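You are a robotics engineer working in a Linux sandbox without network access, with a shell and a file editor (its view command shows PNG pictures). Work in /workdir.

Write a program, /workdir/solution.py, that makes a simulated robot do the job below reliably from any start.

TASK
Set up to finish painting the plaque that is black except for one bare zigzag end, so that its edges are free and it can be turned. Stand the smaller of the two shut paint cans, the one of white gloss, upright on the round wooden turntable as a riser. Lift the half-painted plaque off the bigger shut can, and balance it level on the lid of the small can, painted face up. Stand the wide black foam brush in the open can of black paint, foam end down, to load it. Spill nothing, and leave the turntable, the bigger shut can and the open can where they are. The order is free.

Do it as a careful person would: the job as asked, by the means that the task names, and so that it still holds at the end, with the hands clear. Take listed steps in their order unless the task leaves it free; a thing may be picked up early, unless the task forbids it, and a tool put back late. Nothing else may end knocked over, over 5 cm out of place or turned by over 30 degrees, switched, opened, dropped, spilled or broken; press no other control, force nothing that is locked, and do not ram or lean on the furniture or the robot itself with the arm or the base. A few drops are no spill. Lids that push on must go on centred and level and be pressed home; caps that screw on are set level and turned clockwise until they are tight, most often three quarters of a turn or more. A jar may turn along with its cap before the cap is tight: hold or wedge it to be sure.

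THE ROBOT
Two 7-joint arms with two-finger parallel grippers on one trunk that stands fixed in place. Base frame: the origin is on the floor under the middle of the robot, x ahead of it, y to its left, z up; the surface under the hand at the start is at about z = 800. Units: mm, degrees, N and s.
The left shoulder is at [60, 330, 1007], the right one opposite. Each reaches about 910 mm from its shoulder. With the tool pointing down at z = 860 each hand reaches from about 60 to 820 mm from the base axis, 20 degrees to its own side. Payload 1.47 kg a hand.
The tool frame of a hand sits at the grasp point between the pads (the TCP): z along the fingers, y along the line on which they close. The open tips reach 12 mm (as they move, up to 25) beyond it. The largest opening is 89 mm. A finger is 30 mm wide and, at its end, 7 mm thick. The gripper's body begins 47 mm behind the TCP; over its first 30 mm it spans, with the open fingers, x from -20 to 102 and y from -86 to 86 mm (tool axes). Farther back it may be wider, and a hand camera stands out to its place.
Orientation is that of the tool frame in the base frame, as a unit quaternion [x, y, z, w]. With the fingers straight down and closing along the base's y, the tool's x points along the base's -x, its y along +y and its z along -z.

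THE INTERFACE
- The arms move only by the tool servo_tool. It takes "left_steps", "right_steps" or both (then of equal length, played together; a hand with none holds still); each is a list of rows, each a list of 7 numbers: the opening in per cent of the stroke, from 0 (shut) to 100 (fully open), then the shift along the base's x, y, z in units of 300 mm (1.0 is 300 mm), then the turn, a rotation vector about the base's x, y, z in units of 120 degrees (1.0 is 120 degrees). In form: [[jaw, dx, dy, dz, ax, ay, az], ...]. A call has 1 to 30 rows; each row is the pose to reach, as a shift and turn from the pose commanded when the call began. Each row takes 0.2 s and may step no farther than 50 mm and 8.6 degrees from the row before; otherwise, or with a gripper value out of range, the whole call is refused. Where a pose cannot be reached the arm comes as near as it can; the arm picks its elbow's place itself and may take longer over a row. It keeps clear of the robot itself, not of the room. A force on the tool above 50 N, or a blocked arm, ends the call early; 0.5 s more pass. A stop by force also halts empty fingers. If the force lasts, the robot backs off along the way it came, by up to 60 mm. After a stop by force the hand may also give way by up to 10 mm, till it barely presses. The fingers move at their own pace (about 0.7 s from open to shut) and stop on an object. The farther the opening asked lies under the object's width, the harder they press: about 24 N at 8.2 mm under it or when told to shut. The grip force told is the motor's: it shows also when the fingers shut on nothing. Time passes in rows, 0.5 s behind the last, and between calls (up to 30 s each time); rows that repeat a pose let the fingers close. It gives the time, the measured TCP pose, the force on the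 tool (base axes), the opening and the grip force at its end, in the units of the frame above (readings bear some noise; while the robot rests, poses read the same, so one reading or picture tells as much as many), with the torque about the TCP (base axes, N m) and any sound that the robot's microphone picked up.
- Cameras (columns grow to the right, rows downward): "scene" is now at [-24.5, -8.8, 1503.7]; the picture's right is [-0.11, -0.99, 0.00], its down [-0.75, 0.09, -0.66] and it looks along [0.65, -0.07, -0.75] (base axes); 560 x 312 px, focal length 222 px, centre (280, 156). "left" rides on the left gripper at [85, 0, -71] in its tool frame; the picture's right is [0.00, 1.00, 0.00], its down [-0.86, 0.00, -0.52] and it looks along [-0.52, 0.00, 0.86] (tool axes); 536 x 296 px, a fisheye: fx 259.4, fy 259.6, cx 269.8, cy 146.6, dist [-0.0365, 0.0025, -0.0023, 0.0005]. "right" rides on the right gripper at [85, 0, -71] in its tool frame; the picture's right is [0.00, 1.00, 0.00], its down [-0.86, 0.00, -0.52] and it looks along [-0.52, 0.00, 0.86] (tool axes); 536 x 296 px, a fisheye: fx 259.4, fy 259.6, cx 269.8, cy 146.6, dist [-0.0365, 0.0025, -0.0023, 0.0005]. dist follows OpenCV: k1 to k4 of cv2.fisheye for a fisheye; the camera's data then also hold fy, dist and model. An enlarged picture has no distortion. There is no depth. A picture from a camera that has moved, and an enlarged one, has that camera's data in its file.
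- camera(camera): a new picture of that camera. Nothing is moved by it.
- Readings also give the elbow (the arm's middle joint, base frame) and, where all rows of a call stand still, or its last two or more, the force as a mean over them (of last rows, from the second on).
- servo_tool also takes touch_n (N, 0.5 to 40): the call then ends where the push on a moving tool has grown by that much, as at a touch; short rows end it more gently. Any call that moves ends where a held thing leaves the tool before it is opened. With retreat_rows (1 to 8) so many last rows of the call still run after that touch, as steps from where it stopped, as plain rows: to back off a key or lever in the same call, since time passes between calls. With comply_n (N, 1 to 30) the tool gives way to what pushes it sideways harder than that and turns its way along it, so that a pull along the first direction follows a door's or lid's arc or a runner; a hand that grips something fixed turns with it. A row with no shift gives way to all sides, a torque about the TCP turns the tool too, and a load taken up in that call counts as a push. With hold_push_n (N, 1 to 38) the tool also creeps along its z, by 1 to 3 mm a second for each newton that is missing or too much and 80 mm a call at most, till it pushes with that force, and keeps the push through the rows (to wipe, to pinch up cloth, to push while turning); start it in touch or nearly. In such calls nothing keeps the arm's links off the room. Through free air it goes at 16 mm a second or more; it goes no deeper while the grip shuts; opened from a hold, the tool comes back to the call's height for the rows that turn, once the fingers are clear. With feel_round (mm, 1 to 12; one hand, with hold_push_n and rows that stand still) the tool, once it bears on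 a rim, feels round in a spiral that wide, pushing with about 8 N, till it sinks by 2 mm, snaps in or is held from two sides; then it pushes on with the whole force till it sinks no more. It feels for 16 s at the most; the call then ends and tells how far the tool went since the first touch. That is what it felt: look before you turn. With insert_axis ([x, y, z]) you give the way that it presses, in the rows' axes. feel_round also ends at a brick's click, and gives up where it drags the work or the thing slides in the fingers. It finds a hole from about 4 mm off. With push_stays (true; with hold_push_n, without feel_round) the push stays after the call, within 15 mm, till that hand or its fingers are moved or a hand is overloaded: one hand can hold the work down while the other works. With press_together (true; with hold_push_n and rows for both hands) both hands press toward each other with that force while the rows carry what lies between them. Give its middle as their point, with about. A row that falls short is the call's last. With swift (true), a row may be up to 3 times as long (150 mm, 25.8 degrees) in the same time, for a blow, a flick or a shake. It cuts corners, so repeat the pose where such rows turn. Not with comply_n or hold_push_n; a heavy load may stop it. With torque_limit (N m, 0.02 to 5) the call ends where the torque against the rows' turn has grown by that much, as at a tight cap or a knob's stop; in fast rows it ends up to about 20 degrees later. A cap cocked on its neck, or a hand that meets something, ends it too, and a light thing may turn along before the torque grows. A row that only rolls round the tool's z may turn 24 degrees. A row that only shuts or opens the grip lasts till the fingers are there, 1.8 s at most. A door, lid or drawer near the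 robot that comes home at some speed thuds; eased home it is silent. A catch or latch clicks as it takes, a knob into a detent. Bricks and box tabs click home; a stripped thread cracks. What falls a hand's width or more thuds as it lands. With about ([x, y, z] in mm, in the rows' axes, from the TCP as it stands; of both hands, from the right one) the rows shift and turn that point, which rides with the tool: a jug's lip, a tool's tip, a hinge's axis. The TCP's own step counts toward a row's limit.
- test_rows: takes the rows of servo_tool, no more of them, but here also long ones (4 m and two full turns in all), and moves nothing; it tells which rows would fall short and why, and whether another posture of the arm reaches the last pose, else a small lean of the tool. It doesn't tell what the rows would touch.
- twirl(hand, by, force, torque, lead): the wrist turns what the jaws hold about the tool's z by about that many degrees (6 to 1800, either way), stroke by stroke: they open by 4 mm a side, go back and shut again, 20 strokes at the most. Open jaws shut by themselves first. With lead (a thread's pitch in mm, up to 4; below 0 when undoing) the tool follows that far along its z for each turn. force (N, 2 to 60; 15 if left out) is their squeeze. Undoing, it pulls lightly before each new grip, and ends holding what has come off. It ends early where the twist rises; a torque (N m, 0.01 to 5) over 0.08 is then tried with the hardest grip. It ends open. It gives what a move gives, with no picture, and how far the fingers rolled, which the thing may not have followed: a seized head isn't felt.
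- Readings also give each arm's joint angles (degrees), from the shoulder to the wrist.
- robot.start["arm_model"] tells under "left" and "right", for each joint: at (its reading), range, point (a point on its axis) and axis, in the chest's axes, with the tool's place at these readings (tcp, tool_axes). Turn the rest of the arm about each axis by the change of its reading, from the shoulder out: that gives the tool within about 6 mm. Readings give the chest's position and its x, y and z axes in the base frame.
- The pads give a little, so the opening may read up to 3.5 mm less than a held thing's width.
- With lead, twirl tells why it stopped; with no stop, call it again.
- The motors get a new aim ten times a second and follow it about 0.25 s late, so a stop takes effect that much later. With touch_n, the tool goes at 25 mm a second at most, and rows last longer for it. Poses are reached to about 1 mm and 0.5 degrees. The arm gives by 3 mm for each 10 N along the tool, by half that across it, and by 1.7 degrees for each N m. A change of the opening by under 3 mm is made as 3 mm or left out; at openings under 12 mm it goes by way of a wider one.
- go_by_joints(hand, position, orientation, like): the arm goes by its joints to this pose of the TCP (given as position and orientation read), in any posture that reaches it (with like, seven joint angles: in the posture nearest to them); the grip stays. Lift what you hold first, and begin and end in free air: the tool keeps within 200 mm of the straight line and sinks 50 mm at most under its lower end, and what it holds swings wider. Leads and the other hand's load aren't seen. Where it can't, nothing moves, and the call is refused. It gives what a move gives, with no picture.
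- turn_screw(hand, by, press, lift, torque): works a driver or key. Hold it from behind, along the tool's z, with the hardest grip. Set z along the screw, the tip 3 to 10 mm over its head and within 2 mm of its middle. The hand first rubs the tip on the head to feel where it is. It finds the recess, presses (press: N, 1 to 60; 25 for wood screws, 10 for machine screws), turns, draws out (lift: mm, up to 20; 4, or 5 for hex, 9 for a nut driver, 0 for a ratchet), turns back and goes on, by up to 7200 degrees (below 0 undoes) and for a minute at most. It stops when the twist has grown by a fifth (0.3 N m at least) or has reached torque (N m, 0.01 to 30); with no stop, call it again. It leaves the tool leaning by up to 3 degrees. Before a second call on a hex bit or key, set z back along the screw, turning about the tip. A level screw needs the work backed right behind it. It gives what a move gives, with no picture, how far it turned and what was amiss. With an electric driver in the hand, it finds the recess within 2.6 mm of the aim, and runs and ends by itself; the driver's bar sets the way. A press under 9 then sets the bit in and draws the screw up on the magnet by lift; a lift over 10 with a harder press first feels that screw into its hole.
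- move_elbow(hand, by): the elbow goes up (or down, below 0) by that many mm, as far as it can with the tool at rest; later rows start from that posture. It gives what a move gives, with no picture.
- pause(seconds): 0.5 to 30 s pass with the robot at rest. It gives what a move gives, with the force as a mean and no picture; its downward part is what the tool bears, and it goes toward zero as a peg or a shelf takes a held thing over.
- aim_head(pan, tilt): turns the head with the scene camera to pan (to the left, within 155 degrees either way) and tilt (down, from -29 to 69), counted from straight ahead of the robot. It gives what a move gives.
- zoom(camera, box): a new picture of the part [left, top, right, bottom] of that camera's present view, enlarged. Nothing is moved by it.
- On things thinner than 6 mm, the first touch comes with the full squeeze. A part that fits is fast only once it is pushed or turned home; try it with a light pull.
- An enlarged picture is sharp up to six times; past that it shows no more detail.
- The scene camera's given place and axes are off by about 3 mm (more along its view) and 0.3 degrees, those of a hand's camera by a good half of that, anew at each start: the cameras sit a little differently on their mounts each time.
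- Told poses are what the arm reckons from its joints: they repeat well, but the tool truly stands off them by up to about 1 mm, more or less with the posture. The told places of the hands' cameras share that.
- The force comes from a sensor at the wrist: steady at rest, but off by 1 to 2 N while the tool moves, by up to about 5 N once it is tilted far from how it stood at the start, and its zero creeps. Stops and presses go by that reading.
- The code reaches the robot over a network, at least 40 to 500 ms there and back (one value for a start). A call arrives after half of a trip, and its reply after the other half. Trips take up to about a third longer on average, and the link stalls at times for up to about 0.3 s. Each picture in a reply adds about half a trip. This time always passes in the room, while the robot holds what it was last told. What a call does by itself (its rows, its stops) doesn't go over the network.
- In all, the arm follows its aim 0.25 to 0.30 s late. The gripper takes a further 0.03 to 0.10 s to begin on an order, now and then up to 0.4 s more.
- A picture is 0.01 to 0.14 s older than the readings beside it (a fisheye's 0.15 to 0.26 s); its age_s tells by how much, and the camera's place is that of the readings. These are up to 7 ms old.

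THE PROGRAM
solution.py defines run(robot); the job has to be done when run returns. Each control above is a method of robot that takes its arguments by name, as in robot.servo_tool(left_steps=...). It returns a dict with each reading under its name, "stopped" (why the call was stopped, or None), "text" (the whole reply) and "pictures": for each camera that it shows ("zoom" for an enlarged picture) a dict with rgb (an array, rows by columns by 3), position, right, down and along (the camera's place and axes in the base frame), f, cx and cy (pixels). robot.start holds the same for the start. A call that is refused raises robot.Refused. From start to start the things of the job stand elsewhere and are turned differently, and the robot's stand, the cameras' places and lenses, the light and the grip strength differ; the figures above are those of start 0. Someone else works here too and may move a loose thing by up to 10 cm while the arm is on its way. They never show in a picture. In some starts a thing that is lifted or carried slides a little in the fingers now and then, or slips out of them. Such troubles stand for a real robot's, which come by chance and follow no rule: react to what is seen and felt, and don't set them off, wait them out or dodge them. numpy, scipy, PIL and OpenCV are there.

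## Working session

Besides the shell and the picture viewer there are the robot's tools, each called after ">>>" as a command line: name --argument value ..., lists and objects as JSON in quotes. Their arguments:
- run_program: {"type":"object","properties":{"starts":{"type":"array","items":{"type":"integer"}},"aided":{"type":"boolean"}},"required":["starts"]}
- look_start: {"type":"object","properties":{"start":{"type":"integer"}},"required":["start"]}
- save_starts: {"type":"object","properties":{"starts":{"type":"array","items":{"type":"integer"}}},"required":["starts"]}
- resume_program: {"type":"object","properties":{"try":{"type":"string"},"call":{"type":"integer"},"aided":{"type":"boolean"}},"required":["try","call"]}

Start 0 reads:
t: 0.0
left_position: [318.4, 30.3, 1150.8]
left_orientation: [0.0, 1.0, 0.001, 0.0]
left_force: [0.0, 0.0, 0.0]
left_wrist_torque: [0.0, 0.0, 0.0]
left_width: 88.9
left_grasp_force: 0.0
left_joint angles: [43.5, -13.8, 4.7, 101.0, 1.1, 92.8, -131.9]
left_elbow: [43.1, 339.9, 1303.8]
right_position: [273.0, -281.0, 1195.1]
right_orientation: [-0.001, 1.0, 0.0, 0.0]
right_force: [0.0, 0.0, 0.0]
right_wrist_torque: [0.0, 0.0, 0.0]
right_width: 88.9
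right_grasp_force: 0.1
right_joint angles: [62.5, -48.7, -20.5, 112.4, -16.7, 113.5, -138.2]
right_elbow: [-10.1, -504.9, 1237.1]
chest position: [0.2, 0.0, 1007.1]
chest axes: [[1.0, 0.0, 0.0], [0.0, 1.0, 0.0], [0.0, 0.0, 1.0]]
head pan, tilt: [-6.5, 48.9]
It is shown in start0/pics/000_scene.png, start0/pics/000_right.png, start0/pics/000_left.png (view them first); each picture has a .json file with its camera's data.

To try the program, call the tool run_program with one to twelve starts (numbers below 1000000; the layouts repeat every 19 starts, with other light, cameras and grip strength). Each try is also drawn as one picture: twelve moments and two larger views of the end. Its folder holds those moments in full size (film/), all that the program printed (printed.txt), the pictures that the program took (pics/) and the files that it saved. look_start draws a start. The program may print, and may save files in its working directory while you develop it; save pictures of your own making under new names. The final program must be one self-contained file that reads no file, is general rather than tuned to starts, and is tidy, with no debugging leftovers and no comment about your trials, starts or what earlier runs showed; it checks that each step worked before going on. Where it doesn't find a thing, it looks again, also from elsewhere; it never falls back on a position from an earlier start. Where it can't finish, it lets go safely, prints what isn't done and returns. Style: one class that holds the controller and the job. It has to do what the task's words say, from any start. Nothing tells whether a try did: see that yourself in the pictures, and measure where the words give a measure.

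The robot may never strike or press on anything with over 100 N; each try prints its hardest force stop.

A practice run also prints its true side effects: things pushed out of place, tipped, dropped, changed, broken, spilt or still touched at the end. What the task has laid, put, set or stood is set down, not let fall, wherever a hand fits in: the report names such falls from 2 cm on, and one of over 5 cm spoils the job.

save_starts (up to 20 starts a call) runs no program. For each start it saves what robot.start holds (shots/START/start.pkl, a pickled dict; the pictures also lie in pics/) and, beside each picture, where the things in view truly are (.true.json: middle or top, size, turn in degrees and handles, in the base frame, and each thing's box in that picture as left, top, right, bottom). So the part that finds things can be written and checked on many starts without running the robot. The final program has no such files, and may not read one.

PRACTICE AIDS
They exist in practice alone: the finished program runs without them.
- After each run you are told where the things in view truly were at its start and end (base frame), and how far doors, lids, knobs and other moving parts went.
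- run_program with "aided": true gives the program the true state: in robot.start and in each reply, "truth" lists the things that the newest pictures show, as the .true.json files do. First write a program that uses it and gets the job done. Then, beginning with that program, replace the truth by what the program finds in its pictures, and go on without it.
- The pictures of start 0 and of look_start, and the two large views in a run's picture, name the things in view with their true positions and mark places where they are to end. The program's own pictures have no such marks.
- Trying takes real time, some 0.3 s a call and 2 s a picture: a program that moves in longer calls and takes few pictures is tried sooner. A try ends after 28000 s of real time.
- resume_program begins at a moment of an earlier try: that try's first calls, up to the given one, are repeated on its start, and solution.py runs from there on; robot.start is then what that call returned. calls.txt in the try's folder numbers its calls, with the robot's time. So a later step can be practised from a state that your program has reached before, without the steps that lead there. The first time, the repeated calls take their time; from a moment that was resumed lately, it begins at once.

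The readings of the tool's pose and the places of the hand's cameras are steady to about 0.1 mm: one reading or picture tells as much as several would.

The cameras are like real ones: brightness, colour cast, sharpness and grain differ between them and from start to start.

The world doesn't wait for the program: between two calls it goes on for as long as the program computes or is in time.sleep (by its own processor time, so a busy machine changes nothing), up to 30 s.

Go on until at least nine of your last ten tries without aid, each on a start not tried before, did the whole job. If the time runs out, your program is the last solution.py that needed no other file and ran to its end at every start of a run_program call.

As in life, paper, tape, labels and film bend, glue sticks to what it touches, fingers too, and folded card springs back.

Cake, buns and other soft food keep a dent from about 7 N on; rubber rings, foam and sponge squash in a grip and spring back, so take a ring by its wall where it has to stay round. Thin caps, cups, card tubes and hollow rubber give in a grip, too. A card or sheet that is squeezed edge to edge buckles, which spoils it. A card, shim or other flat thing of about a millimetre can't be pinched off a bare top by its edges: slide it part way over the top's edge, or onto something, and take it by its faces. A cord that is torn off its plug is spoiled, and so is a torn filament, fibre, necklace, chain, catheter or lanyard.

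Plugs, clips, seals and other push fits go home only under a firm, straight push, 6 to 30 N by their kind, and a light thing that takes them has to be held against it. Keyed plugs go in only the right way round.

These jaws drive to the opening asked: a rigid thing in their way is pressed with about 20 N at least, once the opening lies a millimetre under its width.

```bash
cd /workdir; ls -laR . | head -50; cat start0/pics/*.json; nproc; python3 -c "import cv2, scipy, numpy; print(cv2.__version__, scipy.__version__, numpy.__version__)"
```

```text
.:
total 16
drwxr-xr-x  4 agent agent 4096 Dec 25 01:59 .
drwxr-xr-x 22 root  root  4096 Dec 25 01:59 ..
drwxr-xr-x  2 agent agent 4096 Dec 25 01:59 pics
drwxr-xr-x  3 agent agent 4096 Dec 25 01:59 start0

./pics:
total 8
drwxr-xr-x 2 agent agent 4096 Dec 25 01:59 .
drwxr-xr-x 4 agent agent 4096 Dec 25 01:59 ..

./start0:
total 12
drwxr-xr-x 3 agent agent 4096 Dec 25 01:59 .
drwxr-xr-x 4 agent agent 4096 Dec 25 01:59 ..
drwxr-xr-x 2 agent agent 4096 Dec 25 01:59 pics

./start0/pics:
total 804
drwxr-xr-x 2 agent agent   4096 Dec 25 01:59 .
drwxr-xr-x 3 agent agent   4096 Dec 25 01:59 ..
-rw-r--r-- 1 agent agent    269 Jan  1  1970 000_left.json
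-rw-r--r-- 1 agent agent 244080 Jan  1  1970 000_left.png
-rw-r--r-- 1 agent agent    271 Jan  1  1970 000_right.json
-rw-r--r-- 1 agent agent 263821 Jan  1  1970 000_right.png
-rw-r--r-- 1 agent agent    196 Jan  1  1970 000_scene.json
-rw-r--r-- 1 agent agent 288894 Jan  1  1970 000_scene.png
{"position": [233.6, 30.4, 1222.1], "right": [0.0008, 1.0, 0.0022], "down": [0.8562, -0.0019, 0.5167], "along": [0.5167, 0.0014, -0.8562], "f": 259.4, "cx": 269.8, "cy": 146.6, "fy": 259.6, "dist": [-0.0365, 0.0025, -0.0023, 0.0005], "model": "fisheye", "age_s": 0.215}{"position": [186.9, -282.0, 1264.7], "right": [-0.0013, 1.0, 0.0011], "down": [0.8561, 0.0005, 0.5169], "along": [0.5169, 0.0016, -0.8561], "f": 259.4, "cx": 269.8, "cy": 146.6, "fy": 259.6, "dist": [-0.0365, 0.0025, -0.0023, 0.0005], "model": "fisheye", "age_s": 0.156}{"position": [-24.5, -8.8, 1503.7], "right": [-0.1133, -0.9936, 0.0], "down": [-0.7486, 0.0854, -0.6575], "along": [0.6532, -0.0745, -0.7535], "f": 222.5, "cx": 280.0, "cy": 156.0, "age_s": 0.051}2
4.12.0 1.16.1 2.3.5
```

View /workdir/start0/pics/000_scene.png

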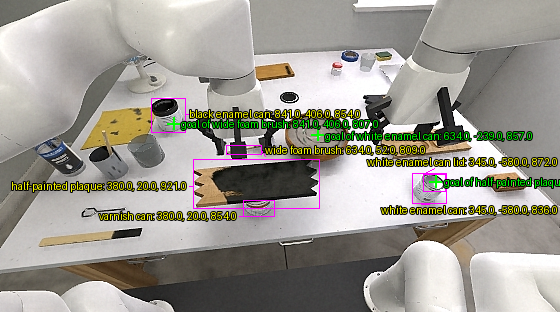

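View /workdir/start0/pics/000_left.png

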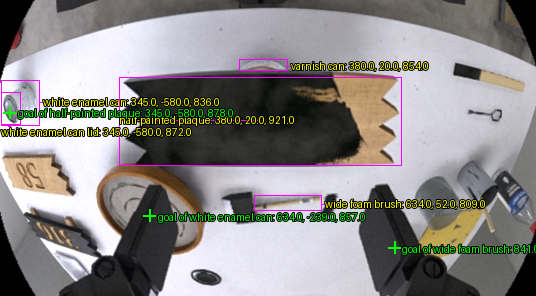

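View /workdir/start0/pics/000_right.png

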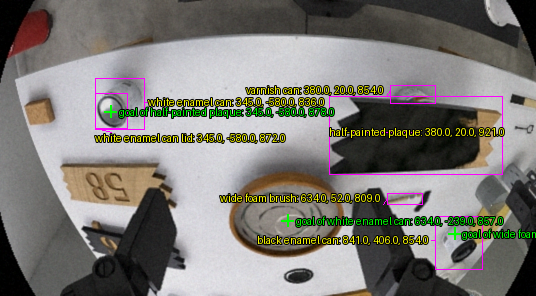

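>>> save_starts --starts '[0,1,2,3,4,5,6,7,8,9,10,11,12,13,14,15,16,17,18]'

```text
shots/0: start.pkl, pics/000_scene.true.json, pics/000_right.true.json, pics/000_left.true.json
shots/1: start.pkl, pics/000_scene.true.json, pics/000_right.true.json, pics/000_left.true.json
shots/2: start.pkl, pics/000_scene.true.json, pics/000_right.true.json, pics/000_left.true.json
shots/3: start.pkl, pics/000_scene.true.json, pics/000_right.true.json, pics/000_left.true.json
shots/4: start.pkl, pics/000_scene.true.json, pics/000_right.true.json, pics/000_left.true.json
shots/5: start.pkl, pics/000_scene.true.json, pics/000_right.true.json, pics/000_left.true.json
shots/6: start.pkl, pics/000_scene.true.json, pics/000_right.true.json, pics/000_left.true.json
shots/7: start.pkl, pics/000_scene.true.json, pics/000_right.true.json, pics/000_left.true.json
shots/8: start.pkl, pics/000_scene.true.json, pics/000_right.true.json, pics/000_left.true.json
shots/9: start.pkl, pics/000_scene.true.json, pics/000_right.true.json, pics/000_left.true.json
shots/10: start.pkl, pics/000_scene.true.json, pics/000_right.true.json, pics/000_left.true.json
shots/11: start.pkl, pics/000_scene.true.json, pics/000_right.true.json, pics/000_left.true.json
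shots/12: start.pkl, pics/000_scene.true.json, pics/000_right.true.json, pics/000_left.true.json
shots/13: start.pkl, pics/000_scene.true.json, pics/000_right.true.json, pics/000_left.true.json
shots/14: start.pkl, pics/000_scene.true.json, pics/000_right.true.json, pics/000_left.true.json
shots/15: start.pkl, pics/000_scene.true.json, pics/000_right.true.json, pics/000_left.true.json
shots/16: start.pkl, pics/000_scene.true.json, pics/000_right.true.json, pics/000_left.true.json
shots/17: start.pkl, pics/000_scene.true.json, pics/000_right.true.json, pics/000_left.true.json
shots/18: start.pkl, pics/000_scene.true.json, pics/000_right.true.json, pics/000_left.true.json
```

```bash
cd /workdir; ls -R shots/0; cat shots/0/pics/000_scene.true.json; echo; python3 -c "
import pickle
s=pickle.load(open('shots/0/start.pkl','rb'))
for k,v in s.items():
    if k=='pictures':
        for c,p in v.items(): print(c,{kk:(vv if kk!='rgb' else vv.shape) for kk,vv in p.items()})
    else: print(k,repr(v))
"
```

```text
shots/0:
pics
start.pkl

shots/0/pics:
000_left.json
000_left.png
000_left.true.json
000_right.json
000_right.png
000_right.true.json
000_scene.json
000_scene.png
000_scene.true.json
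{"time_s": 0.0, "things": [{"name": "white enamel can", "centre": [345.0, -580.0, 836.0], "size": [75.0, 75.0, 73.0], "yaw": 34.0, "tilt": 0, "foot_top_z": [800.0, 873.0], "box": [412, 173, 446, 203]}, {"name": "turntable", "top": [634.0, -239.0, 857.0], "size": [164.0, 164.0], "yaw": -90.0}, {"name": "half-painted plaque", "centre": [380.0, 20.0, 921.0], "size": [399.0, 130.0, 19.0], "yaw": -90.0, "tilt": 0, "foot_top_z": [911.0, 930.0], "box": [193, 159, 319, 208]}, {"name": "white enamel can lid", "centre": [345.0, -580.0, 872.0], "size": [69.0, 69.0, 7.0], "yaw": 34.0, "tilt": 0, "foot_top_z": [868.0, 875.0], "box": [423, 174, 445, 191]}, {"name": "wide foam brush", "centre": [634.0, 52.0, 809.0], "size": [185.0, 60.0, 11.0], "yaw": -82.0, "tilt": 177, "foot_top_z": [799.0, 819.0], "box": [226, 145, 261, 154]}, {"name": "black enamel can", "centre": [841.0, 406.0, 854.0], "size": [111.0, 111.0, 109.0], "yaw": 153.0, "tilt": 0, "foot_top_z": [800.0, 909.0], "box": [151, 98, 185, 132]}, {"name": "varnish can", "centre": [380.0, 20.0, 854.0], "size": [111.0, 111.0, 109.0], "yaw": -90.0, "tilt": 0, "foot_top_z": [800.0, 909.0], "box": [243, 200, 274, 216]}]}
stopped None
text 't: 0.0\nleft_position: [318.4, 30.3, 1150.8]\nleft_orientation: [0.0, 1.0, 0.001, 0.0]\nleft_force: [0.0, 0.0, 0.0]\nleft_wrist_torque: [0.0, 0.0, 0.0]\nleft_width: 88.9\nleft_grasp_force: 0.0\nleft_joint angles: [43.5, -13.8, 4.7, 101.0, 1.1, 92.8, -131.9]\nleft_elbow: [43.1, 339.9, 1303.8]\nright_position: [273.0, -281.0, 1195.1]\nright_orientation: [-0.001, 1.0, 0.0, 0.0]\nright_force: [0.0, 0.0, 0.0]\nright_wrist_torque: [0.0, 0.0, 0.0]\nright_width: 88.9\nright_grasp_force: 0.1\nright_joint angles: [62.5, -48.7, -20.5, 112.4, -16.7, 113.5, -138.2]\nright_elbow: [-10.1, -504.9, 1237.1]\nchest position: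 [0.2, 0.0, 1007.1]\nchest axes: [[1.0, 0.0, 0.0], [0.0, 1.0, 0.0], [0.0, 0.0, 1.0]]\nhead pan, tilt: [-6.5, 48.9]'
t 0.0
left_position [318.4, 30.3, 1150.8]
left_orientation [0.0, 1.0, 0.001, 0.0]
left_force [0.0, 0.0, 0.0]
left_wrist_torque [0.0, 0.0, 0.0]
left_width 88.9
left_grasp_force 0.0
left_joint angles [43.5, -13.8, 4.7, 101.0, 1.1, 92.8, -131.9]
left_elbow [43.1, 339.9, 1303.8]
right_position [273.0, -281.0, 1195.1]
right_orientation [-0.001, 1.0, 0.0, 0.0]
right_force [0.0, 0.0, 0.0]
right_wrist_torque [0.0, 0.0, 0.0]
right_width 88.9
right_grasp_force 0.1
right_joint angles [62.5, -48.7, -20.5, 112.4, -16.7, 113.5, -138.2]
right_elbow [-10.1, -504.9, 1237.1]
chest position [0.2, 0.0, 1007.1]
chest axes [[1.0, 0.0, 0.0], [0.0, 1.0, 0.0], [0.0, 0.0, 1.0]]
head pan, tilt [-6.5, 48.9]
scene {'position': array([ -24.5,   -8.8, 1503.7]), 'right': array([-0.1133, -0.9936,  0.    ]), 'down': array([-0.7486,  0.0854, -0.6575]), 'along': array([ 0.6532, -0.0745, -0.7535]), 'f': 222.5, 'cx': 280.0, 'cy': 156.0, 'age_s': 0.051, 'rgb': (312, 560, 3)}
right {'position': array([ 186.9, -282. , 1264.7]), 'right': array([-0.0013,  1.    ,  0.0011]), 'down': array([8.561e-01, 5.000e-04, 5.169e-01]), 'along': array([ 0.5169,  0.0016, -0.8561]), 'f': 259.4, 'cx': 269.8, 'cy': 146.6, 'fy': 259.6, 'dist': array([-0.0365,  0.0025, -0.0023,  0.0005]), 'model': 'fisheye', 'age_s': 0.156, 'rgb': (296, 536, 3)}
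left {'position': array([ 233.6,   30.4, 1222.1]), 'right': array([8.0e-04, 1.0e+00, 2.2e-03]), 'down': array([ 0.8562, -0.0019,  0.5167]), 'along': array([ 0.5167,  0.0014, -0.8562]), 'f': 259.4, 'cx': 269.8, 'cy': 146.6, 'fy': 259.6, 'dist': array([-0.0365,  0.0025, -0.0023,  0.0005]), 'model': 'fisheye', 'age_s': 0.215, 'rgb': (296, 536, 3)}
arm_model {'left': {'at': [43.49, -13.75, 4.75, 100.95, 1.09, 92.84, -131.89], 'range': [[-175.0, 175.0], [-116.0, 118.0], [-175.0, 175.0], [-3.0, 181.0], [-175.0, 175.0], [-95.0, 178.0], [-175.0, 175.0]], 'point': [[60.0, 330.0, 0.0], [60.0, 330.0, 0.0], [9.5, 377.9, 284.6], [43.4, 339.8, 297.0], [268.0, 86.7, 390.9], [268.0, 86.7, 390.9], [318.6, 30.2, 293.8]], 'axis': [[0.0, 0.0, -1.0], [0.6882, 0.7255, 0.0], [0.1725, -0.1636, -0.9713], [0.7442, 0.6677, 0.0197], [-0.6663, 0.7441, -0.048], [0.7449, 0.6671, 0.0006], [0.0005, -0.0015, 1.0]], 'slides': [False, False, False, False, False, False, False], 'tcp': [318.5, 30.5, 144.0], 'tool_axes': [[-1.0, 0.0008, 0.0005], [0.0008, 1.0, 0.0015], [-0.0005, 0.0015, -1.0]]}, 'right': {'at': [62.55, -48.73, -20.49, 112.44, -16.66, 113.52, -138.18], 'range': [[-175.0, 175.0], [-116.0, 118.0], [-175.0, 175.0], [-3.0, 181.0], [-175.0, 175.0], [-95.0, 178.0], [-175.0, 175.0]], 'point': [[60.0, -330.0, 0.0], [60.0, -330.0, 0.0], [-41.5, -525.4, 193.3], [-10.3, -505.1, 230.2], [216.3, -331.7, 435.0], [216.3, -331.7, 435.0], [272.9, -281.0, 337.9]], 'axis': [[0.0, 0.0, 1.0], [-0.8874, 0.461, 0.0], [-0.3465, -0.667, 0.6596], [-0.7248, 0.6367, 0.2631], [0.6826, 0.6122, 0.399], [-0.6678, 0.7444, 0.0003], [-0.0003, 0.0001, -1.0]], 'slides': [False, False, False, False, False, False, False], 'tcp': [272.8, -281.0, 188.1], 'tool_axes': [[-1.0, -0.0012, 0.0003], [-0.0012, 1.0, 0.0001], [-0.0003, 0.0001,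 -1.0]]}}
```

```bash
cd /workdir; cat > tab.py <<'E'
import json,pickle,glob,sys
import numpy as np
def truth(s):
    T={}
    for c in ['scene','left','right']:
        for t in json.load(open(f'shots/{s}/pics/000_{c}.true.json'))['things']:
            T.setdefault(t['name'],t)
    return T
if __name__=='__main__':
  for s in range(19):
    T=truth(s)
    st=pickle.load(open(f'shots/{s}/start.pkl','rb'))
    print('---',s,st['left_position'],st['right_position'],st['head pan, tilt'],st['chest position'],st['pictures']['scene']['position'],st['pictures']['scene']['f'])
    for n in sorted(T):
        t=T[n]
        print('   %-24s'%n,t.get('centre',t.get('top')),t['size'],t['yaw'],t.get('tilt'),t.get('foot_top_z'),{k:v for k,v in t.items() if k not in('name','centre','top','size','yaw','tilt','foot_top_z','box')})
E
python3 tab.py
```

```text
--- 0 [318.4, 30.3, 1150.8] [273.0, -281.0, 1195.1] [-6.5, 48.9] [0.2, 0.0, 1007.1] [ -24.5   -8.8 1503.7] 222.5
   black enamel can         [841.0, 406.0, 854.0] [111.0, 111.0, 109.0] 153.0 0 [800.0, 909.0] {}
   half-painted plaque      [380.0, 20.0, 921.0] [399.0, 130.0, 19.0] -90.0 0 [911.0, 930.0] {}
   turntable                [634.0, -239.0, 857.0] [164.0, 164.0] -90.0 None None {}
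   varnish can              [380.0, 20.0, 854.0] [111.0, 111.0, 109.0] -90.0 0 [800.0, 909.0] {}
   white enamel can         [345.0, -580.0, 836.0] [75.0, 75.0, 73.0] 34.0 0 [800.0, 873.0] {}
   white enamel can lid     [345.0, -580.0, 872.0] [69.0, 69.0, 7.0] 34.0 0 [868.0, 875.0] {}
   wide foam brush          [634.0, 52.0, 809.0] [185.0, 60.0, 11.0] -82.0 177 [799.0, 819.0] {}
--- 1 [383.6, 79.1, 1125.4] [370.4, -277.9, 1130.8] [-9.4, 45.4] [-0.2, -0.1, 1007.0] [ -22.1  -13.3 1508.4] 216.3
   black enamel can         [843.0, 359.0, 854.0] [111.0, 111.0, 109.0] 147.0 0 [800.0, 909.0] {}
   half-painted plaque      [330.0, -30.0, 921.0] [399.0, 130.0, 19.0] -90.0 0 [911.0, 930.0] {}Traceback (most recent call last):
  File "/workdir/tab.py", line 16, in <module>
    print('   %-24s'%n,t.get('centre',t.get('top')),t['size'],t['yaw'],t.get('tilt'),t.get('foot_top_z'),{k:v for k,v in t.items() if k not in('name','centre','top','size','yaw','tilt','foot_top_z','box')})
                                                    ~^^^^^^^^
KeyError: 'size'
```

```bash
cd /workdir; mkdir -p v; python3 -c "
import pickle,cv2,numpy as np
for k,rng in enumerate([range(0,6),range(6,12),range(12,18)]):
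    ims=[]
    for s in rng:
        st=pickle.load(open(f'shots/{s}/start.pkl','rb'))
        im=cv2.resize(st['pictures']['scene']['rgb'][:,:,::-1],None,fx=1.6,fy=1.6,interpolation=cv2.INTER_CUBIC)
        cv2.putText(im,str(s),(10,30),0,1,(0,0,255),2)
        ims.append(im)
    cv2.imwrite(f'v/sc{k}.png',np.vstack([np.hstack(ims[i:i+2]) for i in (0,2,4)]))
"
```

```text
(no output)
```

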